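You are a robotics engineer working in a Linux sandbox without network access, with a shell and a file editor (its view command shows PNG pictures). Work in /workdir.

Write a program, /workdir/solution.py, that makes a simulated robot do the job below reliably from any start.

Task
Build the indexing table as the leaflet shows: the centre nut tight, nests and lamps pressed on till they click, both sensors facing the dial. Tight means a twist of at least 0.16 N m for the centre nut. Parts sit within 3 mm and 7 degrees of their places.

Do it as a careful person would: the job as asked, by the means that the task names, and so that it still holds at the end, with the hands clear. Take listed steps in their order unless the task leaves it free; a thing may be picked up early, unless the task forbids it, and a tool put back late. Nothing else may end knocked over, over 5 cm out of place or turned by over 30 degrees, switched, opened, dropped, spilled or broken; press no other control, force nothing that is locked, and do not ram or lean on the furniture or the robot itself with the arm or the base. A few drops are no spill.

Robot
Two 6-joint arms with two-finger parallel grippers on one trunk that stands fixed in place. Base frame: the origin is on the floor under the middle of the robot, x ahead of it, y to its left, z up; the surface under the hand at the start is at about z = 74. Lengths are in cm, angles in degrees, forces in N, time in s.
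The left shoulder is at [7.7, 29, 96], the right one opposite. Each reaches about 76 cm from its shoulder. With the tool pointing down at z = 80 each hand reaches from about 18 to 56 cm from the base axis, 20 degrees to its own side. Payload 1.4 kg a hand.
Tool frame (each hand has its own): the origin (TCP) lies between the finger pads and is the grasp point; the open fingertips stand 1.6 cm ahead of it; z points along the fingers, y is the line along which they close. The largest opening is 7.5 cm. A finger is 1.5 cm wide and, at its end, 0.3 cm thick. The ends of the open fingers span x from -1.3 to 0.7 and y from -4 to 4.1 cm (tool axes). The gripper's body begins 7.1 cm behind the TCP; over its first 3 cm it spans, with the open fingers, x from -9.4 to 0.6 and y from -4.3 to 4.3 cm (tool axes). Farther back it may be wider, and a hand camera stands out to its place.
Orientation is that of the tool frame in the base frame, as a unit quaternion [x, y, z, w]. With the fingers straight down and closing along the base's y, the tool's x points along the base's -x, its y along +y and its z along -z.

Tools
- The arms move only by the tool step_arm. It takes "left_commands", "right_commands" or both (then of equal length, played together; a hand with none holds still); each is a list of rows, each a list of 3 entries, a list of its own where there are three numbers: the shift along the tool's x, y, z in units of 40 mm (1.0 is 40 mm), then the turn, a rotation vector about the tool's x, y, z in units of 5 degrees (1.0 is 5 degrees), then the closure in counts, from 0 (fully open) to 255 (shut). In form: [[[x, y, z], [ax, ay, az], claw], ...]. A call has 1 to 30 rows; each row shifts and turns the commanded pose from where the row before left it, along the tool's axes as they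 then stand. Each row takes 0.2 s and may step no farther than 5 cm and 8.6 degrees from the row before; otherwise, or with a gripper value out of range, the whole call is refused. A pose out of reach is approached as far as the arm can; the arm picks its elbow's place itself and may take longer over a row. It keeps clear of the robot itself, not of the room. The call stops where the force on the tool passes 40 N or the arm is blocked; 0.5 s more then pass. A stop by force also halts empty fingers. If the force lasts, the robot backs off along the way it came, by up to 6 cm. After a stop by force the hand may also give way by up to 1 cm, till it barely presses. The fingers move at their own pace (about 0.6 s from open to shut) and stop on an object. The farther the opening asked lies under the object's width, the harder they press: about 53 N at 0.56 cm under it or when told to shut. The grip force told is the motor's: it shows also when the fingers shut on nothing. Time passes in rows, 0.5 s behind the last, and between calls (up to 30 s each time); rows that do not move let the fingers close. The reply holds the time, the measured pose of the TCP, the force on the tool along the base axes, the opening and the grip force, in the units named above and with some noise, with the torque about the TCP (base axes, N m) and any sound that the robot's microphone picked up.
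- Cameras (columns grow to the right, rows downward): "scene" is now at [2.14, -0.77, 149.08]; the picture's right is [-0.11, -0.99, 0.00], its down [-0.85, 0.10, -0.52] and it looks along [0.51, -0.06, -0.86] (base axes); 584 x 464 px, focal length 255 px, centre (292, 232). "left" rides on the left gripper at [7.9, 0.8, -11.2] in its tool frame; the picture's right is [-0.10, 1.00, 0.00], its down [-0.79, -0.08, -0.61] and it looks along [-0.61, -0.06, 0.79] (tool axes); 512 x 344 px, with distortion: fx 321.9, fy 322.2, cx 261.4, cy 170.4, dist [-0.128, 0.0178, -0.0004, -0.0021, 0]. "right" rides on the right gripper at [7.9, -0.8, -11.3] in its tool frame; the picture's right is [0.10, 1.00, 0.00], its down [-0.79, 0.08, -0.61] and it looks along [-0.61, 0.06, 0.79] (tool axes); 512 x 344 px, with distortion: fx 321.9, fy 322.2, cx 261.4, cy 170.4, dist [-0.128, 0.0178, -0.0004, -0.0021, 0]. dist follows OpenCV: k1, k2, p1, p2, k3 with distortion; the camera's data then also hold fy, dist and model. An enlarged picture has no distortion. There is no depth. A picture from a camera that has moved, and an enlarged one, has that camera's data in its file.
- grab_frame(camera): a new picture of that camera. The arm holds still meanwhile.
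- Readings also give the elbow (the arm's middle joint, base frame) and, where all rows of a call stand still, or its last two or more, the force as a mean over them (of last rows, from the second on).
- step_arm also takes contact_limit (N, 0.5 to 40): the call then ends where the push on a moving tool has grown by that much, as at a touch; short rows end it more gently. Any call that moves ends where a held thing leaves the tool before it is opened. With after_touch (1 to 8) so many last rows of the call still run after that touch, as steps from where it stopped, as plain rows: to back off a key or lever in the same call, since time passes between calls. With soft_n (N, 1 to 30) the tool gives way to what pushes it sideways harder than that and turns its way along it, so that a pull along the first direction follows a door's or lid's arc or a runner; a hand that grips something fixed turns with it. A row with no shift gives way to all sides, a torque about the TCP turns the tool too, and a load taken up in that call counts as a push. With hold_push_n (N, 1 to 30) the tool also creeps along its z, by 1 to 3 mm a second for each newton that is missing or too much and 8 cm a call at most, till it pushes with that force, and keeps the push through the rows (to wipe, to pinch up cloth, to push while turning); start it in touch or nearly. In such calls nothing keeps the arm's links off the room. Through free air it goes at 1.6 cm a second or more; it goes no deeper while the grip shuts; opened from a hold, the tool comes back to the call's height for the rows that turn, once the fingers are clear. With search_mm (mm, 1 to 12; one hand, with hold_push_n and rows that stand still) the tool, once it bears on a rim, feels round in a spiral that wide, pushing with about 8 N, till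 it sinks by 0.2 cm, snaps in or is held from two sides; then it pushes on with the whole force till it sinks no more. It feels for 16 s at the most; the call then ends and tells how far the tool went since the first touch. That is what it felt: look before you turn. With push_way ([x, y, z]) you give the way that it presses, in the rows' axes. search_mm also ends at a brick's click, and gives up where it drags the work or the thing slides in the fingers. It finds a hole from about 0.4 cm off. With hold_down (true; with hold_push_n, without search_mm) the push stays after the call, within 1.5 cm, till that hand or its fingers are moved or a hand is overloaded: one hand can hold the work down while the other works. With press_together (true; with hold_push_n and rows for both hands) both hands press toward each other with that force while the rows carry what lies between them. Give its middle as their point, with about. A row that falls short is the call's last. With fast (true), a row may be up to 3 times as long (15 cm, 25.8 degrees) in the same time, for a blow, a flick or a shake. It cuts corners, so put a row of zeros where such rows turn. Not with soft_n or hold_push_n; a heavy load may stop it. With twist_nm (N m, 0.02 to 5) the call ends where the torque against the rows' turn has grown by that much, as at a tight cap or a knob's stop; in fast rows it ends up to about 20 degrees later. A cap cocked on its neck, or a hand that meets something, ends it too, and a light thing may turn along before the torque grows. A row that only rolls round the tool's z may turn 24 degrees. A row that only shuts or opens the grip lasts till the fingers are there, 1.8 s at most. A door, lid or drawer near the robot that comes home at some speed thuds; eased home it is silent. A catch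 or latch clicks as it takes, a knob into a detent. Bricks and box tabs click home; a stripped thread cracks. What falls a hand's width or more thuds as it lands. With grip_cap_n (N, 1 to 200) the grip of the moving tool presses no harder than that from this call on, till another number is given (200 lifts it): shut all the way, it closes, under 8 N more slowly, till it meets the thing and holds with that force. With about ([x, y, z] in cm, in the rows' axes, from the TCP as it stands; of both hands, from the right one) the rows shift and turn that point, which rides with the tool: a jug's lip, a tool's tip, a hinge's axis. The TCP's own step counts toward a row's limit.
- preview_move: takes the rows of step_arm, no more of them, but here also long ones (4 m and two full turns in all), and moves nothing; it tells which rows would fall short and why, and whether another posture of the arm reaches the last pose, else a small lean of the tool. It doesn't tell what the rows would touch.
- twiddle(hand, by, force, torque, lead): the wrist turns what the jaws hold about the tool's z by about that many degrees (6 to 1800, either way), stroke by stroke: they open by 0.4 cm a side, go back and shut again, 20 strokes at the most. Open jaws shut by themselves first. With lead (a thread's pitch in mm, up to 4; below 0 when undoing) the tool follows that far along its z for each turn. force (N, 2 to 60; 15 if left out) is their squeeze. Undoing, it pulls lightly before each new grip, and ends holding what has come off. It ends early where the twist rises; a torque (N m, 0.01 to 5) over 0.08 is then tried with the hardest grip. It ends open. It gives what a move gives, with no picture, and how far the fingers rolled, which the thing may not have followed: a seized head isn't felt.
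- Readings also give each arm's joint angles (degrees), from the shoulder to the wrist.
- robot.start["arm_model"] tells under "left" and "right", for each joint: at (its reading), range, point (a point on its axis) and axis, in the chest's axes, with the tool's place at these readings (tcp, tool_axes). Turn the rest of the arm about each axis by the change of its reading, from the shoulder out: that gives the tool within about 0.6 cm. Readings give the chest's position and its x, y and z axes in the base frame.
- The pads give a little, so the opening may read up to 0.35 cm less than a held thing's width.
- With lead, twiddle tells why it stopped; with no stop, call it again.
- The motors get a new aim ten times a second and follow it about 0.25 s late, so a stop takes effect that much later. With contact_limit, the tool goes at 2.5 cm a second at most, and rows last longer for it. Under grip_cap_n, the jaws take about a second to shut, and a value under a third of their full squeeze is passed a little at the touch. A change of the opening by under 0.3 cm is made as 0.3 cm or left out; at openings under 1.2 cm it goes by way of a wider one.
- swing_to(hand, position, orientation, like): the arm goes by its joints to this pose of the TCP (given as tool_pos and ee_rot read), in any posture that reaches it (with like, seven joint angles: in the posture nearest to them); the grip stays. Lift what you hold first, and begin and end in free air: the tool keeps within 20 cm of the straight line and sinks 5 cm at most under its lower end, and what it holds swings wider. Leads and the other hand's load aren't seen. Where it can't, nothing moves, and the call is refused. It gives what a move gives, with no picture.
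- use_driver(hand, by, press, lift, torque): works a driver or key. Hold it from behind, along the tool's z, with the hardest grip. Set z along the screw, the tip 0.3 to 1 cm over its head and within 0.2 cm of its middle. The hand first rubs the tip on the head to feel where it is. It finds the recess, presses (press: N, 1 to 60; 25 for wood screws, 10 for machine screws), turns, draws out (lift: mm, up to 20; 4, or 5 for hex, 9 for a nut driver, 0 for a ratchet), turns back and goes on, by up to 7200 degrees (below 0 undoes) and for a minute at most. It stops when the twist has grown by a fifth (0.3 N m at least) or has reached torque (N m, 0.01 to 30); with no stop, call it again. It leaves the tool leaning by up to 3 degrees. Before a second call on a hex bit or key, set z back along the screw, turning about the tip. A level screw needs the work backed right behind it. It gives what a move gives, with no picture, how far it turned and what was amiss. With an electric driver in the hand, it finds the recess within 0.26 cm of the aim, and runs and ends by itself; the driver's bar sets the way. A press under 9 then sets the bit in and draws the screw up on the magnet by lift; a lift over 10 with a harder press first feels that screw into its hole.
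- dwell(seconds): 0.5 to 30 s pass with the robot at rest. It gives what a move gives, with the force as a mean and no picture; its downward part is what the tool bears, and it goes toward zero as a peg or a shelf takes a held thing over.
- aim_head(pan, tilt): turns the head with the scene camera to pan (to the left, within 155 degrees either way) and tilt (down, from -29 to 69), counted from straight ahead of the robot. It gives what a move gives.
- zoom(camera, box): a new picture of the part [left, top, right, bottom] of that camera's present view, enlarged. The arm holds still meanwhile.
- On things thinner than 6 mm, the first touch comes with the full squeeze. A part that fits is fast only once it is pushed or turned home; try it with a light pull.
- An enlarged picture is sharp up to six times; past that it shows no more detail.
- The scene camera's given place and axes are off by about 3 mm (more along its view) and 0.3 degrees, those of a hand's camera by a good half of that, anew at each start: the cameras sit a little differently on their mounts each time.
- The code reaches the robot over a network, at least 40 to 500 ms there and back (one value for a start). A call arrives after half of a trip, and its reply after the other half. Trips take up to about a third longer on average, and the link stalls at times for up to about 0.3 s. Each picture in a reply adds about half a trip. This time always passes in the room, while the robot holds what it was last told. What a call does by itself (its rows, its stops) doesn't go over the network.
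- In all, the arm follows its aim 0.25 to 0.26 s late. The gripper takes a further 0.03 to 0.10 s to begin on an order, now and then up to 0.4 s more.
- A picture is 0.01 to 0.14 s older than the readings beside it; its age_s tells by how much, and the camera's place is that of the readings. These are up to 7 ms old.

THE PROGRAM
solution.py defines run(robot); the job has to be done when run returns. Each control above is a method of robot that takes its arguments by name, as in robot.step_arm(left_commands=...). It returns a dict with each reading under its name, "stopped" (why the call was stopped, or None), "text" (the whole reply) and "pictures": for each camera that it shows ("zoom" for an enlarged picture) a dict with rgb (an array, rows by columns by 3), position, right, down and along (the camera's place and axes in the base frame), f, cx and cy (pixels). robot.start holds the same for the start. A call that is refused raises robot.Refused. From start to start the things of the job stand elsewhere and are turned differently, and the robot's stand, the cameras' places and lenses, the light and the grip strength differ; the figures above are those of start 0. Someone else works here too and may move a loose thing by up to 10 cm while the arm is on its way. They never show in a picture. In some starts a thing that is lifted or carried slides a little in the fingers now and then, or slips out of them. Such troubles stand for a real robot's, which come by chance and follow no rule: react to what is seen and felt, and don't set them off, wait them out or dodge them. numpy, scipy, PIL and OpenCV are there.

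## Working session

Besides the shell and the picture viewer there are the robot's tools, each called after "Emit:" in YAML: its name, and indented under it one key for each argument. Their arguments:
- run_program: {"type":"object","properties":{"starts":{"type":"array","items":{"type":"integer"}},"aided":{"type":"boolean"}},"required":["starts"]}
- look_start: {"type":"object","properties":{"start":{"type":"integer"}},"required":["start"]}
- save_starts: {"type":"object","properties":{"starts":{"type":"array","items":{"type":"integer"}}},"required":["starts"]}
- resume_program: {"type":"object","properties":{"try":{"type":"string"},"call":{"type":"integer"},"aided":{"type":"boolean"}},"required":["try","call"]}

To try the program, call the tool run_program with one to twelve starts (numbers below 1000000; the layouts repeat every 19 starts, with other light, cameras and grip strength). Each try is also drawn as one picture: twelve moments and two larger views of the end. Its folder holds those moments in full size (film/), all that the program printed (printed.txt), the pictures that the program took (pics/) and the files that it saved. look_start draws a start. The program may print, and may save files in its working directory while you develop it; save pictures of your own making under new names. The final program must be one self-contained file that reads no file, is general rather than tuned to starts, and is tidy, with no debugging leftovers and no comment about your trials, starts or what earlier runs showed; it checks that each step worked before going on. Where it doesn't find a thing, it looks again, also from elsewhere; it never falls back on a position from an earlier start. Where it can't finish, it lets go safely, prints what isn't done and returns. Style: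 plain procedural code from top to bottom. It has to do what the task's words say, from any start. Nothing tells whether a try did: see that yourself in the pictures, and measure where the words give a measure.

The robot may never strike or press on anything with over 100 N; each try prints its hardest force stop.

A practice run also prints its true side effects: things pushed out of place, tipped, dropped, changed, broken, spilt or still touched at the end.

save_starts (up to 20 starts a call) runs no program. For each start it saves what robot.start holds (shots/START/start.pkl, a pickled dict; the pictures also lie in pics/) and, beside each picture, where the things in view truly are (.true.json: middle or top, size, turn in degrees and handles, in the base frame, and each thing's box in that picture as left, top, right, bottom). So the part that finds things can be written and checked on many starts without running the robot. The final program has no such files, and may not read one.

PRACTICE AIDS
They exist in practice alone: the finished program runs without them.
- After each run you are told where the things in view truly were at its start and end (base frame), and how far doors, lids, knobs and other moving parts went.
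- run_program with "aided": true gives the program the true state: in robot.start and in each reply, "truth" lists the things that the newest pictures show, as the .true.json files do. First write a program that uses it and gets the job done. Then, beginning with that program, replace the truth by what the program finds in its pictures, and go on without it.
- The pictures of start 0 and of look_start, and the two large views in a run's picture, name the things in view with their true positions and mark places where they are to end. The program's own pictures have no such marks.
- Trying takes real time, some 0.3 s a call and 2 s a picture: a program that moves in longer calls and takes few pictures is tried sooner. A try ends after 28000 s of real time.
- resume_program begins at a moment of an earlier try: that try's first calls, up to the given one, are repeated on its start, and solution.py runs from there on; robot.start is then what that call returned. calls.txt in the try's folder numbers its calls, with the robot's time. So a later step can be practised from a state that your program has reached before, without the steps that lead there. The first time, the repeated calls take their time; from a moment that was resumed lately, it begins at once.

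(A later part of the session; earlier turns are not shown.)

```bash
cd /workdir; cat src/6_plan.py
```

```text
# ---------------------------------------------------------------- keeping clear and choosing grips

CELL = 0.25
GRID_CORNER = np.array([-20, -110.0])
GRID_SHAPE = (880, 520)
TRUNK = [prism(rectangle(36, 110), 0, 85, None)]

# Grips: the tool's tilt and roll, how high the part is taken (0 to 1), and how far short of its middle.
GRIP_TILTS, GRIP_ROLLS, GRIP_HEIGHTS, GRIP_SHORTS = np.transpose(
    [(tilt, 0, height, 0) for tilt in np.r_[-40, -35, -30:0:10, 0:30:5, 30:45:2.5, 45:56:5] for height in (0, 0.5, 1)]
    + [(tilt, 0, height, short) for tilt in np.r_[42:67:1.5]
       for height, short in ((0.5, 0), (1, 0), (0.5, 0.3), (1, 0.3), (0.5, 0.6), (1, 0.6), (0.5, 0.9), (1, 0.9), (1, 1.2))]
    + [(way * tilt, 0, height, 0) for tilt in range(70, 171, 10) for way in (1, -1) for height in range(1 + (tilt > 110))]
    + [(90, roll, 0, 0) for roll in (90, -90)])
FROM_THE_SIDE = np.abs(GRIP_TILTS) >= 70    # grips for a part that has fallen over
BEARING_STEP = 5
BEARINGS = np.arange(0, 360, BEARING_STEP)
JAW_PLAY = 1.6      # how much wider than a part the jaws stand while they go round it
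HOVER = 3.0
AWKWARD = 15        # the cost from which on a plan is a last resort
TALLEST = 7.2       # of the loose parts: an empty hand travels above them, wherever they stand


def solids_of(parts):
    return [solid for part in parts if part.pose is not None for solid in placed(KINDS[part.kind].model, part.pose)]


def scenery(job, *without):
    """The solids of the base plate and of all parts that lie somewhere."""
    return placed(BASE, job.base) + solids_of(part for part in job.parts if all(part is not other for other in without))


def furniture(job):
    """The robot's trunk, and stairs that cover the leaning leaflet."""
    return TRUNK + [prism(rectangle(2, 43), 0, min(3.4 * (i + 1), 27), None, job.leaflet @ flat(2 * i + 0.7)) for i in range(9)]


def height_map(solids):
    """The height of some solids over each cell of the bench."""
    shapes = [(apply(solid["pose"], solid["corners"]), solid["planes"] is not None) for solid in solids]
    ground = np.full(GRID_SHAPE, BENCH_Z, np.float32)
    for corners, convex in sorted(shapes, key=lambda shape: shape[0][..., 2].max()):
        paint(ground, (corners[..., :2] - GRID_CORNER) / CELL, float(corners[..., 2].max()), convex)
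    return ground


def widened(ground, margin):
    size = 2 * int(round(margin / CELL)) + 1
    return cv2.dilate(ground, cv2.getStructuringElement(cv2.MORPH_ELLIPSE, (size, size)))


def grounds_of(job, solids):
    """Height maps of some solids with a tight, a roomy and a wide margin."""
    ground = height_map(solids + furniture(job))
    return [widened(ground, margin) for margin in (0.25, 0.9, 2.0)]


def headroom(ground, poses, points):
    """For each pose, the least height of the points over the ground."""
    to_cells = (np.diag([1 / CELL, 1 / CELL, 1, 1]) @ flat(*(CELL / 2 - GRID_CORNER)) @ poses)[:, :3].astype(np.float32)
    points, rooms = np.c_[points, np.ones(len(points))].T.astype(np.float32), [np.zeros(0)]
    for first in range(0, len(poses), 100):
        x, y, z = (to_cells[first:first + 100, axis] @ points for axis in range(3))
        cells = np.clip(y, 0, GRID_SHAPE[0] - 1).astype(np.int32) * GRID_SHAPE[1]
        cells += np.clip(x, 0, GRID_SHAPE[1] - 1).astype(np.int32)
        rooms.append((z - ground.take(cells)).min(1))
    return np.concatenate(rooms)


def travel(job, arm, goal):
    """Takes the tool to a pose: straight up, across just over all that is in the way, straight down."""
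    start = tool_pose(arm)
    ends = motor_angles(arm, [start, goal])
    poses = true_pose(arm, np.linspace(*ends, int(np.abs(ends[1] - ends[0]).max() / 1.5) + 2), arm.errors)
    points = np.r_[finger_points(arm.gap), finger_points(max(arm.gap, arm.asked_gap)), arm.body]
    ground = widened(height_map(scenery(job) + furniture(job)), 2.5)
    if arm.load is None:
        ground = np.maximum(ground, BENCH_Z + TALLEST)
    else:
        points = np.r_[points, apply(arm.hold, KINDS[arm.load.kind].corners)]
    lift = np.maximum(0, 2.2 - headroom(ground, poses, points))
    heights = maximum_filter1d(poses[:, 2, 3] + lift, 5, mode="nearest")
    poses[:, 2, 3] = np.minimum(np.maximum.accumulate(heights), np.maximum.accumulate(heights[::-1])[::-1])
    for leg in (line(start, poses[0]), poses, line(poses[-1], goal)):
        if len(leg) > 1:
            follow(job, arm, leg, 4.0 if arm.load is None else 3.0)


def grips_of(kind):
    """Tool poses in a part's frame: a row for each grip, a column for each bearing."""
    R = tool_turn(BEARINGS[None], GRIP_TILTS[:, None]) @ rot("z", GRIP_ROLLS[:, None])
    pad = R @ PAD + GRIP_SHORTS[:, None, None] * rot("z", BEARINGS)[..., 0]
    lowest = (R @ FINGERS[1]["corners"].T)[..., 2, :].min(-1)
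    tips = KINDS[kind].tips[0] + GRIP_HEIGHTS[:, None] * min(np.ptp(KINDS[kind].tips), 1.2)
    sides = KINDS[kind].height * (0.5 - 0.25 * GRIP_HEIGHTS[:, None])
    heights = np.where(FROM_THE_SIDE[:, None], sides - pad[..., 2], tips - lowest)
    return frame(np.stack([-pad[..., 0], -pad[..., 1], heights], -1), R)


def strain(arm, poses):
    """A cost that grows toward the limits of the arm, and is infinite at them."""
    joints, stretch = wanted_angles(arm, poses)
    room = np.minimum(joints - JOINT_RANGE[0], JOINT_RANGE[1] - joints)
    room = np.c_[room - 4, (FULL_STRETCH - stretch) * 5]
    cost = 1.5 * (np.maximum(0, 1 - room / 15) ** 2).sum(1)
    return cost + np.select([room.min(1) < -1.5, room.min(1) < 0], [np.inf, AWKWARD])


def pose_costs(arm, kind, poses, grounds, rise):
    """How awkward each tool pose is for gripping a part or letting it go, coming from so far above."""
    tilt, slant = -np.degrees(np.arcsin(np.clip(poses[:, 2, :2], -1, 1))).T
    cost = np.maximum(strain(arm, poses), strain(arm, raised(poses, rise))) + (tilt / np.where(tilt < 0, 25, 45)) ** 2
    cost += np.where((np.abs(slant) < 25) & (poses[:, 2, 2] < 0), (slant / 10) ** 2, np.inf)
    usable = np.flatnonzero(np.isfinite(cost))
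    tight, roomy, wide = grounds
    fingers = np.vstack([finger_points(KINDS[kind].width + spare) for spare in (2 * CELL, JAW_PLAY)])
    for ground, points, needed, penalty in ((tight, fingers, -0.1, np.inf), (tight, arm.body, 0, np.inf),
                                            (tight, fingers, 0.05, AWKWARD), (roomy, arm.body, 0.3, AWKWARD),
                                            (roomy, fingers, 0.05, 0.6), (wide, arm.body, 0.7, 0.6),
                                            (wide, arm.body, 2.0, 0.4), (tight, SIGHT_LINE, 0, 1.5)):
        cost[usable[headroom(ground, poses[usable], points) < needed]] += penalty
        usable = usable[np.isfinite(cost[usable])]
    return cost


def grip_costs(arm, kind, pose, grounds, rise=HOVER):
    poses = (pose @ grips_of(kind)).reshape(-1, 4, 4)
    costs = pose_costs(arm, kind, poses, grounds, rise).reshape(-1, len(BEARINGS))
    return costs + (0.6 * GRIP_HEIGHTS + 2 * GRIP_SHORTS + 3 * GRIP_SHORTS ** 2 + 2 * AWKWARD * (GRIP_SHORTS > 1))[:, None]


def askew(kind, most=0):
    """For each grip, a cost for how far the jaws stand off the part's flats; a sensor's ends are flats too."""
    flats = KINDS[kind].flats
    angle = np.abs(wrapped(BEARINGS, flats)) if flats else np.zeros(len(BEARINGS))
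    cost = np.where(angle > most, np.inf, angle / 10 + (angle / 15) ** 2)
    return np.where(GRIP_ROLLS[:, None] == 0, cost, 0 if kind == "sensor" else np.inf)


def shunned(part, hand):
    """For each grip, a cost for being like one with which this hand has failed at this part."""
    return sum((np.abs(GRIP_TILTS - GRIP_TILTS[row]) < 8)[:, None] + 1.0 * (np.abs(wrapped(BEARINGS - BEARINGS[column])) < 20)
               for side, row, column in part.failures if side == hand)


def turns_of(kind):
    """The angles by which a part can be turned and look the same."""
    return np.arange(0, 360, KINDS[kind].turn or BEARING_STEP)


def onward_costs(kind, at_end):
    """For each grip, the least cost at the end of a carry, however the part is turned there."""
    return np.min([np.roll(at_end, turn // BEARING_STEP, 1) for turn in turns_of(kind)], 0)


def from_the_edge(job, points):
    return (np.array([32.5, 65]) - np.abs(apply(inv(job.bench), points)[..., :2])).min(-1)


def free_spots(job, part):
    """Clear places on the bench, near the robot, where a part can be put down and gripped anew."""
    radius = KINDS[part.kind].radius
    ground = height_map(scenery(job, part) + furniture(job))
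    room = cv2.distanceTransform((ground <= BENCH_Z).astype(np.uint8), cv2.DIST_L2, 5) * CELL - radius
    rows, columns = np.mgrid[0:GRID_SHAPE[0]:4, 0:GRID_SHAPE[1]:4].reshape(2, -1)
    spots = np.c_[np.c_[columns, rows] * CELL + GRID_CORNER, np.full(len(rows), BENCH_Z)]
    usable = (from_the_edge(job, spots) > radius + 2.5) & (room[rows, columns] > 1.5)
    spots, cramped = spots[usable], 4 * np.maximum(0, 5 - room[rows, columns][usable])
    left, right = (np.abs(norm(spots[:, :2] - shoulder(hand)[:2]) - 40) for hand in SIDES)
    chosen = []
    for away in (np.maximum(left, right), left, right, left, right):
        chosen.append(spots[(away + cramped).argmin()])
        cramped = cramped + 100 * (norm(spots - chosen[-1]) < 8)
    return chosen


def rests_at(part, spot):
    """The poses in which a part that has fallen over can be laid on a spot."""
    kind = KINDS[part.kind]
    rests = [frame(spot + [0, 0, kind.width / 2], R) @ flat(z=-kind.height / 2) for R in ways_to_lie(part.kind, 45)]
    if lean_of(part.pose) > 140:
        rests += [flat(*spot, yaw) @ upturned(kind.height) for yaw in yaws_of(part.kind, 45)]
    return [rest for rest in rests if apply(rest, kind.corners)[:, 2].min() > BENCH_Z - 0.3]


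def seat_costs(job, step, grounds):
    """For each hand, the cost of each grip for putting a step's part on its seat."""
    costs = {}
    for hand, arm in job.arms.items():
        cost = grip_costs(arm, step.kind, seat_of(job, step), grounds, step.rise + HOVER) + askew(step.kind)
        if step.fasten == "screw":
            cost = maximum_filter1d(cost, 100 // BEARING_STEP + 1, axis=1, mode="wrap")
        lever = (np.maximum(0, GRIP_TILTS - (28 if step.fasten else 35)) / 7) ** 2
        costs[hand] = onward_costs(step.kind, cost) + np.where((GRIP_SHORTS > 0) | FROM_THE_SIDE, np.inf, lever)[:, None]
    return costs


def cheapest(plans):
    return min(plans, key=lambda plan: plan.cost)


def plan_carry(job, part, step=None, solids=None):
    """Chooses a hand and a grip that take a part to a step's seat, or to a spot from where that works.

    Without a step it goes to a spot. A part that has fallen over is stood on the bench first, and
    may before that have to be laid another way round. The plan's cost is infinite where nothing works.
    """
    kind, grips, plans, fallen = part.kind, grips_of(part.kind), [], lean_of(part.pose) > 40
    grounds = grounds_of(job, scenery(job, part) if solids is None else solids)
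    seated = seat_costs(job, step, grounds) if step else dict.fromkeys(SIDES, 0)

    def costs_at(pose):
        return {hand: grip_costs(arm, kind, pose, grounds) + shunned(part, hand) for hand, arm in job.arms.items()}

    def least(costs, onward):
        return min((costs[hand] + askew(kind) + onward[hand]).min() for hand in SIDES)

    def consider(onward, spot, extra, off_flats=0):
        for hand in SIDES:
            costs = here[hand] + askew(kind, off_flats) + onward[hand] + extra
            best = np.unravel_index(costs.argmin(), costs.shape)
            plans.append(SimpleNamespace(cost=costs[best], arm=job.arms[hand], part=part, grip=grips[best], spot=spot,
                                         choice=(hand, *best)))

    def consider_spot(spot, costs, extra):
        extra += 1.5 * (part.moves + 1) + 0.3 * max(0, 8 - from_the_edge(job, spot[:3, 3]))
        consider({hand: onward_costs(kind, costs[hand]) for hand in SIDES}, spot, extra, 30)

    here = costs_at(part.pose)
    consider(seated, None, 0 if step and not fallen else np.inf)
    for spot in free_spots(job, part) if cheapest(plans).cost > 2.5 else ():
        there = costs_at(flat(*spot))
        for yaw in yaws_of(kind):
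            turned = {hand: np.roll(there[hand], -yaw // BEARING_STEP, 1) for hand in SIDES}
            consider_spot(flat(*spot, yaw), turned, least(turned, seated))
        rests = rests_at(part, spot) if fallen else []
        lying = [costs_at(rest) for rest in rests]
        to_stand = [least(costs, {hand: there[hand].min(1, keepdims=True) for hand in SIDES}) + 5 for costs in lying]
        by_way_of = {hand: np.min([onward_costs(kind, costs[hand]) + extra + 5 for costs, extra in zip(lying, to_stand)]
                                  or [np.inf], 0) for hand in SIDES}
        for rest, costs, extra in zip(rests, lying, to_stand):
            consider_spot(rest, costs, min(extra, least(costs, by_way_of)))
    return cheapest(plans)


def turn_costs(job, arm, place, turns, rise):
    """How awkward it is to set the held part at a place, for each of these turns."""
    poses = place @ frame(R=rot("z", turns)) @ inv(arm.hold)
    return pose_costs(arm, arm.load.kind, poses, grounds_of(job, scenery(job)), rise + HOVER)
```

```bash
cd /workdir && cat src/8_moves.py
```

```text
# ---------------------------------------------------------------- looking round

def find_fixtures(job):
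    """Finds the base plate, the leaflet and the bench; the plate also shows how the head camera is off."""
    for pan in (0, 20, -20):
        take_readings(job, job.robot.aim_head(pan=pan, tilt=58))
        wide, close = bench_pictures(job)
        found = find_base(close)
        if found["share"] > 0.3:
            break
    require(found["share"] > 0.3, "the base plate is not in sight")
    job.base = flat(*found["pose"][:2, 3], PLATE_Z, yaw_of(found["pose"]))
    wide["pose"] = job.head = job.base @ inv(found["pose"]) @ close["pose"]
    job.leaflet = find_leaflet(wide, job.base)["pose"]
    job.bench = find_bench(wide, job.base)


def survey(job):
    """Sees with the head camera which parts are still where they were, and gives its finds of the others."""
    view = dict(bench_pictures(job)[1], pose=job.head)
    for step in reversed(done_steps(job)):
        if step.rise < 2 and not step.fasten and all(other.on != step.name for other in done_steps(job)):
            found = fit(view, KINDS[step.kind].model, step.part.pose, (0.15, 0.15, 0.05, 0.5, 0.5, 3),
                        fixed_solids(job, step.part))
            log('  still', step.name, found["share"], found["count"])
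            if found["count"] > 40 and found["share"] < 0.66:
                step.part.pose, step.part = None, None
    for part in loose_parts(job):
        if in_sight(job, view, part):
            find = locate_at(view, part.kind, part.pose, fixed_solids(job, part), part.astray)
            part.pose = find.pose if find.score > 0.35 else None
    log('  missing', [p.kind for p in missing_parts(job)] if len(missing_parts(job)) < 9 else 'many'); sought = missing_parts(job)
    finds = find_parts(job, view)
    log('SURVEY', [(p.kind, None if p.pose is None else p.pose[:3, 3], p.astray) for p in sought if len(sought) < 9 or p.pose is None or p.astray]); keep_survey(job, view)
    return finds


def look_from(job, arm, point, turn, tilt, distance):
    """A picture of a point from a hand that is turned aside so far and tilted at least so much."""
    x, y, _ = point - shoulder(arm.hand)
    R = tool_turn(np.degrees(np.arctan2(y, x)) + turn, tilt + np.arange(0, 30, 5))
    poses = frame(point - R @ (distance * np.array([-0.42, 0, 0.9]) + arm.mount[:3, 3]), R)
    poses[:, 2, 3] = np.maximum(poses[:, 2, 3], PLATE_Z + 13)
    travel(job, arm, poses[(strain(arm, poses) + 0.1 * np.arange(len(poses))).argmin()])
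    return hand_view(job, arm)


def calibrate_on_base(job, arm):
    """Looks at the base plate from several sides and fits the arm's errors."""
    for side in ((0, 0, 32), (-55, 5, 29), (-20, 25, 27), (20, 0, 25), (55, 15, 27)):
        view = look_from(job, arm, apply(job.base, (1.5, -2, 0)), *side)
        if not arm.sightings:
            on_plate = silhouette(view, BASE[:1], job.base) > 0
            arm.gain = arm.gain * 146 / np.median(view["rgb"][on_plate], 0)
            view = hand_view(job, arm)
        blockers = in_the_way(arm) + solids_of(job.parts)
        guesses = [job.base @ flat(yaw=yaw) for yaw in range(-8, 9, 2)]
        pose, _ = search(view, BASE, guesses, 4, blockers, pixels_per_cm=4)
        found = fit(view, BASE, pose, (2, 2, 2, 5, 5, 5), blockers, (14, 10, 7, 5, 3, 2))
        if found["share"] > 0.45:
            note_sighting(job, arm, found)
            calibrate(job, arm)
    log('CAL', arm.hand, len(arm.sightings), arm.errors)
    require(len(arm.sightings) >= 3, "the hand's camera doesn't see the base plate")


def search_by_hand(job, arm):
    """Looks for missing parts behind the table, on it and beside it, from where the head can't look."""
    side, arm.asked_gap = SIDES[arm.hand], OPENING
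    for x, y, turn in ((17, 2 * side, -35), (0, 0, -20), (-5, 0, 45), (10, 35 * side, 0)):
        if missing_parts(job):
            view = look_from(job, arm, apply(job.base, (x, y, 0)), turn * side, -5, 30)
            find_parts(job, view, in_the_way(arm))
            log('  by hand', arm.hand, x, y, [p.kind for p in missing_parts(job)]); keep_survey(job, view)


def look_round(job):
    """Finds the parts. Where the next one shows nowhere clearly, the best hint of it is to be looked at."""
    if job.base is None:
        find_fixtures(job)
    hints = survey(job)
    for arm in job.arms.values():
        if len(arm.sightings) < 3:
            calibrate_on_base(job, arm)
        search_by_hand(job, arm)
        park(job, arm)
    step = next_step(job)
    if step and not loose_parts(job, step.kind):
        accept(job, [find for find in hints if find.kind == step.kind], 0.1)
        log('HINT', [(p.pose[:3, 3], lean_of(p.pose)) for p in loose_parts(job, step.kind)])


def close_view(job, arm, kind, pose, spare):
    middle, size = extent(KINDS[kind].model)
    return hand_view(job, arm, apply(pose, middle), size + spare)


def right_way_round(view, name, pose, blockers):
    """Of a part's pose and those that look alike, the one that the picture bears out best."""
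    kind = KINDS[name]
    if not len(kind.alike) or (name == "post" and lean_of(pose) < 40):
        return pose
    poses, scores = [pose, *(pose @ other for other in kind.alike)], []
    for guess in poses:
        found = fit(view, kind.model, guess, (0.15, 0.15, 0.15, 1, 1, 1), blockers, (6, 3))
        marks = fit(view, kind.marks, found["pose"], (0.05, 0.05, 0.05, 0.1, 0.1, 0.1), blockers, (3, 2))
        scores.append(found["share"] + search(view, kind.model, [found["pose"]], 0.08, blockers, 14)[1]
                      + (marks["share"] - 0.5 if marks["count"] else 0))
    log('  alike', scores[0], np.sort(scores)[::-1][:3])
    return poses[np.argmax(scores)] if max(scores) > scores[0] + (0.15 if kind.marks else 0.05) else pose


def seen_near(view, name, given, radius, blockers, may_lean):
    """The pose that a close view gives to a part within radius of a given one, and a score."""
    kind, pose = KINDS[name], given
    spread = (0.6, 0.6, 0.5, *[6 if may_lean else 0.3] * 2, 5 if kind.turn else 0.01)
    for slide, yaws, pixels_per_cm in ((radius, range(-42, 43, 6), 8), (0.25, range(-12, 13, 3), 14)):
        pivot = middle_of(name, pose)
        guesses = [pivot @ flat(yaw=yaw) @ inv(pivot) @ pose for yaw in (yaws if kind.turn or may_lean else [0])]
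        best, score = search(view, kind.model, guesses, slide, blockers, pixels_per_cm, level=False)
        fits = [fit(view, kind.model, start, spread, blockers, (12, 8, 5, 3)) for start in (pose, best)]
        found = fits[0] if fits[0]["share"] > fits[1]["share"] + 0.1 else fits[1]
        pose = found["pose"] @ flat(yaw=0 if kind.turn else -step_to(given, found["pose"])[5])
    return pose, score + found["share"]


def look_at(job, arm, part, given, first=False):
    """Where the hand's camera sees a resting part. A first look also sees which way round it lies."""
    model, radius = KINDS[part.kind].model, 1.8 if first else 0.6
    view = close_view(job, arm, part.kind, given, radius)
    blockers = in_the_way(arm) + scenery(job, part)
    if len(visible_edges(view, model, given, blockers)[0]) < 25:
        return given
    pose, score = seen_near(view, part.kind, given, radius, blockers, (first and part.astray) or lean_of(given) > 8)
    if first and part.astray:
        guesses = ways_to_rest(part.kind, middle_of(part.kind, given)[:3, 3])
        for guess, _ in ranked(view, model, guesses, radius, blockers, level=False)[:3]:
            other = seen_near(view, part.kind, guess, 0.6, blockers, True)
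            log('  anyhow', score, other[1], lean_of(pose), lean_of(other[0]))
            pose, score = other if other[1] > score + 0.15 else (pose, score)
    log('  look', part.kind, score, step_to(part.pose, pose))
    if score < 1.05:
        part.pose = None
    require(part.pose is not None, "it isn't where it was")
    return right_way_round(view, part.kind, pose, blockers) if first else pose


def note_pose(part, pose):
    part.astray = part.astray or lean_of(pose) > 20
    part.pose = pose if part.astray else flat(*pose[:2, 3], BENCH_Z, yaw_of(pose))


# ---------------------------------------------------------------- taking parts

def held_pose(arm):
    return tool_pose(arm) @ arm.hold


def holding_at(arm, place, height=0.0):
    """The tool's pose that has the held part so high over a place."""
    return raised(place, height) @ inv(arm.hold)


def squeezed(kind, hold):
    """The pose in the tool that the flat jaws give to a part: between them, and square to them."""
    across, middle = hold[1, :3], flat(z=KINDS[kind].height / 2)
    square = across * (np.abs(across) == np.abs(across).max() if KINDS[kind].flats else [1, 1, 0])
    hold = hold @ middle @ frame(R=Rotation.align_vectors([across], [square])[0].as_matrix())
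    return flat(y=-hold[1, 3]) @ hold @ inv(middle)


def close_on(job, arm, part, pose, grip, force):
    """Brings the open jaws round a resting part, by sight, and shuts them on it; gives its pose."""
    width = KINDS[part.kind].width
    for _ in range(3):
        creep(job, arm, pose @ grip)
        pose = look_at(job, arm, part, pose)
        miss = apply(tool_pose(arm), PAD) - apply(pose @ grip, PAD)
        log('  grip miss', miss)
        if (norm(miss[:2]) < 0.3 and abs(miss[2]) < 0.2) or miss[2] > 1.2:
            break
    require(norm(miss) < 0.7, "the jaws don't get round it")
    set_gap(job, arm, 0, grip_cap_n=force)
    log('  gap', arm.gap)
    require(0.7 * width < arm.gap < width + 0.6, "the jaws missed it")
    arm.load, arm.hold = part, squeezed(part.kind, inv(tool_pose(arm)) @ pose)
    part.pose, part.astray = None, True
    return pose


def pick_up(job, arm, part, grip):
    """Looks at a part from above and grips it, unless it lies so that another grip has to be chosen."""
    kind, planned = KINDS[part.kind], part.pose
    above = apply(planned, kind.corners)[:, 2].max() + 2.6 - apply(planned @ grip, PAD)[2]
    arm.asked_gap = kind.width * (np.abs(grip[:3, 1]).sum() if kind.flats else 1) + JAW_PLAY
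    travel(job, arm, raised(planned @ grip, max(HOVER, above)))
    stay(job, arm)
    pose = look_at(job, arm, part, planned, first=True)
    note_pose(part, pose)
    change = step_to(planned, part.pose)
    if norm(change[:3]) > 1.2 or norm(change[3:]) > 10 or np.isinf(strain(arm, [part.pose @ grip])[0]):
        log('  REPLAN', change)
        return
    move(job, arm, raised(pose @ grip, 1.5))
    pose = look_at(job, arm, part, pose)
    creep(job, arm, raised(pose @ grip, 1.0))
    short = norm(apply(grip, PAD)[:2])
    close_on(job, arm, part, pose, grip, LIGHT_GRIP if short > 0.5 else FIRM_GRIP)


def check_hold(job, arm):
    """Sees that the part is still in the fingers, and measures it anew where it has slid."""
    kind, guess = KINDS[arm.load.kind], held_pose(arm)
    if arm.gap < 0.6 * kind.width:
        arm.load = None
    require(arm.load is not None, "it slipped out of the fingers")
    view = close_view(job, arm, arm.load.kind, guess, 0.8)
    blockers = placed(fingers_at(arm.gap), tool_pose(arm)) + scenery(job)
    pivot = middle_of(arm.load.kind, guess) @ flat(yaw=yaw_of(tool_pose(arm) @ flat(yaw=90)) - 90)
    spin = 3 if kind.turn and not kind.flats else 0.1
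    firm = fit_about(view, kind.model, guess, pivot, (0.05, 0.05, 0.05, 0.2, 0.5, spin), blockers)
    best, best_score, starts = firm["pose"], firm["share"] + 0.1, [guess]
    if firm["share"] < 0.7:
        guesses = [raised(pivot, -drop) @ frame(R=rot("y", lean) @ rot("z", yaw)) @ inv(pivot) @ guess
                   for drop in (0, 0.4, 0.8, 1.2) for lean in (0, -8, 8, -16, 16)
                   for yaw in ((0, -6, 6, -12, 12) if spin > 1 else (0,))]
        starts += [tool_pose(arm) @ squeezed(arm.load.kind, inv(tool_pose(arm)) @ start)
                   for start, _ in ranked(view, kind.model, guesses, 0.4, blockers, 12, level=False)[:5]]
    for start in starts:
        slid = fit_about(view, kind.model, start, pivot, (0.5, 0.1, 0.5, 0.3, 5, spin), blockers, (10, 6, 4, 3))
        shown = min(1, slid["count"] / max(firm["count"], 1))
        score = slid["share"] * shown ** 0.5 - 0.006 * norm(step_to(guess, slid["pose"])[3:])
        if score > best_score:
            best, best_score = slid["pose"], score
    log('  hold', firm["share"], firm["count"], step_to(pivot, best @ inv(guess) @ pivot), best_score, 'SLID' if best is not firm["pose"] else '')
    arm.hold = inv(tool_pose(arm)) @ best


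def open_jaws(job, arm):
    """Takes the strain off a part that stands, and opens the jaws round it."""
    part = arm.load
    part.pose, arm.load = held_pose(arm), None
    play(job, arm, paced(arm, [arm.motors + arm.droop], 1.0))
    set_gap(job, arm, KINDS[part.kind].width + JAW_PLAY)


def let_go(job, arm):
    open_jaws(job, arm)
    move(job, arm, raised(tool_pose(arm), HOVER))


# ---------------------------------------------------------------- putting parts on

# Where to aim at each try: off by so much in x and y, and turned by so much.
TRIES = [(0, 0, 0), (0, 0, 0), (0, 0, 0), (0.14, 0, 1.5), (-0.07, 0.12, -1.5), (-0.07, -0.12, 0),
         (-0.22, 0, 3), (0.11, -0.19, -3), (0.11, 0.19, 0), (0, 0, 0), (0.3, 0, -5), (0, 0.3, 5), (-0.3, 0, 0), (0, -0.3, 0)]


def see_seat(job, arm, step):
    """A step's seat as this arm sees it now: by the base plate first, then by what it sits on."""
    view, shift = hand_view(job, arm), np.eye(4)
    built = placed(BASE, job.base) + solids_of(other.part for other in done_steps(job))
    found = fit_about(view, built, np.eye(4), job.base, (0.2, 0.2, 0.2, 0.3, 0.3, 0.3), in_the_way(arm))
    found["pose"] = found["pose"] @ job.base
    if found["share"] > 0.4:
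        before = camera_pose(arm)
        note_sighting(job, arm, found)
        calibrate(job, arm)
        view["pose"] = camera_pose(arm)
        shift = view["pose"] @ inv(before) @ found["pose"] @ inv(job.base)
    carrier = job.steps.get(step.on)
    while carrier and carrier.on and not KINDS[carrier.kind].turn:
        carrier = job.steps[carrier.on]
    if carrier is None or not KINDS[carrier.kind].turn:
        return shift @ seat_of(job, step)
    riders = [other.part for other in done_steps(job) if rides_on(job, other, carrier)]
    found = fit_about(view, solids_of(riders), shift, shift @ carrier.part.pose, (0.06, 0.06, 0.04, 0.15, 0.15, 2),
                      in_the_way(arm) + placed(scenery(job, *riders), shift))
    log('  carrier', carrier.name, found["step"], found["share"], found["count"], 'yaw', carrier.yaw + found["step"][5])
    if found["share"] < 0.4:
        return shift @ seat_of(job, step)
    seat = found["pose"] @ seat_of(job, step)
    carrier.yaw = np.clip(carrier.yaw + found["step"][5], -6, 6)
    restack(job)
    return seat


def height_over(arm, place):
    return held_pose(arm)[2, 3] - place[2, 3]


def sink(job, arm, place, top, bottom):
    """Lowers the held part past the height top, bit by bit while it goes; tells how high it stops."""
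    goal = top - 0.6
    while True:
        lower(job, arm, holding_at(arm, place, goal), 3.5)
        height = height_over(arm, place)
        log('  sink', goal, step_to(place, held_pose(arm)))
        if goal <= bottom or height > goal + 0.3:
            return height
        goal = max(height - 1.0, bottom)


def wiggle(job, arm, place, height):
    """Turns a part that has caught on its shaft to and fro, under a light push."""
    poses = [holding_at(arm, place @ flat(yaw=yaw), height - 0.3) for yaw in (1.5, 3, 4.5, 1.5, -1.5, -3, -4.5, -2, 1, 0)]
    play(job, arm, leading(arm, poses, 3.5))


def holds_fast(job, arm):
    """Tries with a light pull whether the held part is fastened."""
    pose = held_pose(arm)
    lower(job, arm, holding_at(arm, pose, 0.4), -5)
    lifted = height_over(arm, pose)
    lower(job, arm, holding_at(arm, pose), 1)
    log('  pull', lifted)
    return lifted < 0.75


def click_home(job, arm):
    """Presses harder and harder until the part clicks, and eases off again; tells whether it did."""
    joints = arm.motors
    for push in (18, 23, 28, 33, 38):
        if not arm.load.clicked:
            play(job, arm, paced(arm, [joints + bearing(arm, joints, push)], 0.6))
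            log('  press', push, arm.load.clicked, job.robot.last[arm.hand + '_wrist_force'])
    stay(job, arm, joints)
    log('  click', arm.load.clicked, arm.hand)
    require(arm.load.clicked or not holds_fast(job, arm), "it is stuck without a click")
    return arm.load.clicked


def feel_on(job, arm, step, turn):
    """Carries the held part to its seat and tries round about until it goes on; gives the seat as seen."""
    seat, height, entered = seat_of(job, step), step.rise, False
    travel(job, arm, holding_at(arm, seat @ turn, step.rise + 1.6))
    for count, (x, y, yaw) in enumerate(TRIES):
        if count % 3 == 0 or entered:
            settle(job, arm, holding_at(arm, seat @ turn, min(step.rise, height + 1) + 1.0), learning=0 if count else 0.3)
            check_hold(job, arm)
            seat = see_seat(job, arm, step)
        place = seat @ flat(x, y, 0, yaw) @ turn
        settle(job, arm, holding_at(arm, place, min(step.rise, height + 0.3) + 0.6))
        log('  hover', count, step_to(seat @ turn, held_pose(arm)))
        height = sink(job, arm, place, min(step.rise, height + 0.3), step.rest - 0.2)
        if step.rest + 0.3 < height < step.rise - 0.9:
            wiggle(job, arm, place, height)
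            log('  wiggled', height, height_over(arm, place))
            height = sink(job, arm, place, height_over(arm, place), step.rest - 0.2)
        entered = height < step.rest + (0.1 if step.fasten == "screw" else 0.2) + 0.015 * count
        if entered and (step.fasten != "click" or click_home(job, arm)):
            log('  HOME', step.name, count, step_to(seat @ turn, held_pose(arm)))
            return seat
    raise RuntimeError("it doesn't go on")


def stroke(job, arm, place, grip, end, drop=0.0, push=0.0, **options):
    """Takes a grip round an upright axis to the turn end; gives how far that was clockwise, and any stop."""
    def still_to_go():
        return yaw_of(inv(place @ flat(yaw=end)) @ tool_pose(arm) @ inv(grip))

    angle = still_to_go()
    poses = [place @ flat(0, 0, -share * drop, end + (1 - share) * angle) @ grip for share in np.linspace(0, 1, 40)[1:]]
    stopped = play(job, arm, paced(arm, leading(arm, poses, push), 4.0), **options)["stopped"]
    return angle - still_to_go(), stopped


def turn_nut(job, arm, seat, turns, push):
    """One stroke down the thread under a light grip, which ends where the twist rises."""
    place, drop = frame(held_pose(arm)[:3, 3], seat[:3, :3]), THREAD_PITCH * (turns[0] - turns[1]) / 360
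    return stroke(job, arm, place, inv(arm.hold), turns[1], drop, push, twist_nm=0.28, grip_cap_n=LIGHT_GRIP)


def tighten(job, arm):
    """Turns the nut on in small steps; tells whether the twist shows it to be tight."""
    start, twists = held_pose(arm), []
    for turned in range(3, 46, 3):
        reply = play(job, arm, leading(arm, [holding_at(arm, start @ flat(yaw=-turned))] * 3))
        twists.append(reply[arm.hand + "_torque"][2])
        log('  tighten', turned, reply[arm.hand + "_torque"])
        if twists[-1] > 0.45:
            return True
    return np.median(twists[-7:]) > 0.3


def screw_down(job, arm, seat, turns):
    """Runs the caught nut down its thread, gripping it anew for each stroke, and tightens it."""
    nut, grip = arm.load, inv(arm.hold)
    grip[:3, 3] -= np.r_[apply(grip, PAD)[:2], apply(grip, FINGERS[1]["corners"])[:, 2].min() - KINDS["nut"].tips[0]]
    seen, left, firm = held_pose(arm), min(height_over(arm, seat), THREAD_LENGTH), False
    for _ in range(50):
        place = frame(seen[:3, 3], seat[:3, :3])
        open_jaws(job, arm)
        stroke(job, arm, place, grip, turns[0])
        seen = close_on(job, arm, nut, place @ flat(yaw=turns[0]), grip, FIRM_GRIP if firm else LIGHT_GRIP)
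        if firm and tighten(job, arm):
            return
        turned, stopped = (0, None) if firm else turn_nut(job, arm, seat, turns, 0)
        left -= THREAD_PITCH * turned / 360
        firm = not firm and (bool(stopped) or left < 0)
        log('  stroke', turned, left, step_to(seat, seen)[:3], firm)
    raise RuntimeError("the nut doesn't get tight")


def longest_stroke(job, arm, seat):
    """The two turns of the held nut between which the hand moves most freely."""
    turns = np.arange(0, 360, 10)
    costs = turn_costs(job, arm, seat, turns, 0)
    options = [(maximum_filter1d(costs, 2 * half + 1, mode="wrap") - 0.25 * half, half) for half in range(3, 8)]
    costs, half = min(options, key=lambda option: option[0].min())
    require(np.isfinite(costs.min()), "the hand can't turn the nut")
    return turns[costs.argmin()] + 10 * half, turns[costs.argmin()] - 10 * half


def best_turn(job, arm, place, rise):
    """The turn at which the held part is best set at a place."""
    turns = turns_of(arm.load.kind)
    costs = turn_costs(job, arm, place, turns, rise)
    log('  turn cost', costs.min())
    require(np.isfinite(costs.min()), "the hand can't set it there with this grip")
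    return turns[costs.argmin()]


def centre_dial(job, arm):
    """Turns the dial, by the part that the hand has just set on it, to the middle of its play."""
    dial = job.steps["dial"]
    turned = yaw_of(inv(job.base) @ dial.part.pose)
    log('  dial turned', turned)
    if abs(turned) > 1:
        settle(job, arm, job.base @ flat(yaw=-turned) @ inv(job.base) @ tool_pose(arm))
        dial.yaw -= turned / 2


def check_seated(job, arm, step):
    """Sees that a part that has been let go sits on its seat; else it counts as loose again."""
    part, kind, seat = step.part, KINDS[step.kind], see_seat(job, arm, step)
    blockers = in_the_way(arm) + placed(scenery(job, part), seat @ inv(seat_of(job, step)))
    spread = (0.1, 0.1, 0.3, 1, 1, 3 if kind.turn else 0.01)
    view = close_view(job, arm, step.kind, seat, 0.5)
    found = fit(view, kind.model, seat, spread, blockers)
    seen = found["pose"] if step.fasten else right_way_round(view, step.kind, found["pose"], blockers)
    miss = step_to(seat, seen)
    log('  SEATED', step.name, miss, found["share"], found["count"])
    sits = found["count"] < 25 or (found["share"] > 0.6 and np.abs(miss[:3]).max() < 0.3 and norm(miss[3:]) < 6)
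    if not sits and not part.clicked:
        step.part, part.pose = None, seen
    require(step.part, "it doesn't sit right")
    step.yaw = miss[5]
    restack(job)


def put_on(job, arm, step):
    """Sets the held part on its seat, unless it is caught there already, fastens it and lets go."""
    part, seat = arm.load, seat_of(job, step)
    turns = longest_stroke(job, arm, seat) if step.fasten == "screw" else [best_turn(job, arm, seat, step.rise)]
    caught = step.fasten and norm(step_to(seat, held_pose(arm))[:3]) < 1.5 and holds_fast(job, arm)
    if not caught:
        seat = feel_on(job, arm, step, flat(yaw=turns[0]))
    if step.fasten == "screw":
        if not caught:
            turn_nut(job, arm, seat, turns, 3)
            require(holds_fast(job, arm), "the nut hasn't caught the thread")
        screw_down(job, arm, seat, turns)
    elif caught:
        settle(job, arm, holding_at(arm, flat(*held_pose(arm)[:3, 3], yaw_of(held_pose(arm)))))
        require(click_home(job, arm), "it doesn't click")
    if step.on and rides_on(job, job.steps[step.on], job.steps["dial"]):
        centre_dial(job, arm)
    let_go(job, arm)
    step.part = part
    restack(job)
    check_seated(job, arm, step)


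def put_down(job, arm, spot):
    """Sets the held part on the bench."""
    part = arm.load
    place = spot @ flat(yaw=best_turn(job, arm, spot, 0))
    travel(job, arm, holding_at(arm, place, 1.5))
    hold = arm.hold
    check_hold(job, arm)
    if np.isinf(turn_costs(job, arm, place, [0], 0)[0]):
        arm.hold = hold
    require(sink(job, arm, place, 0.6, -1.0) < 1.2, "something is in the way on the bench")
    let_go(job, arm)
    part.moves, part.astray = part.moves + 1, False
    note_pose(part, part.pose)
```

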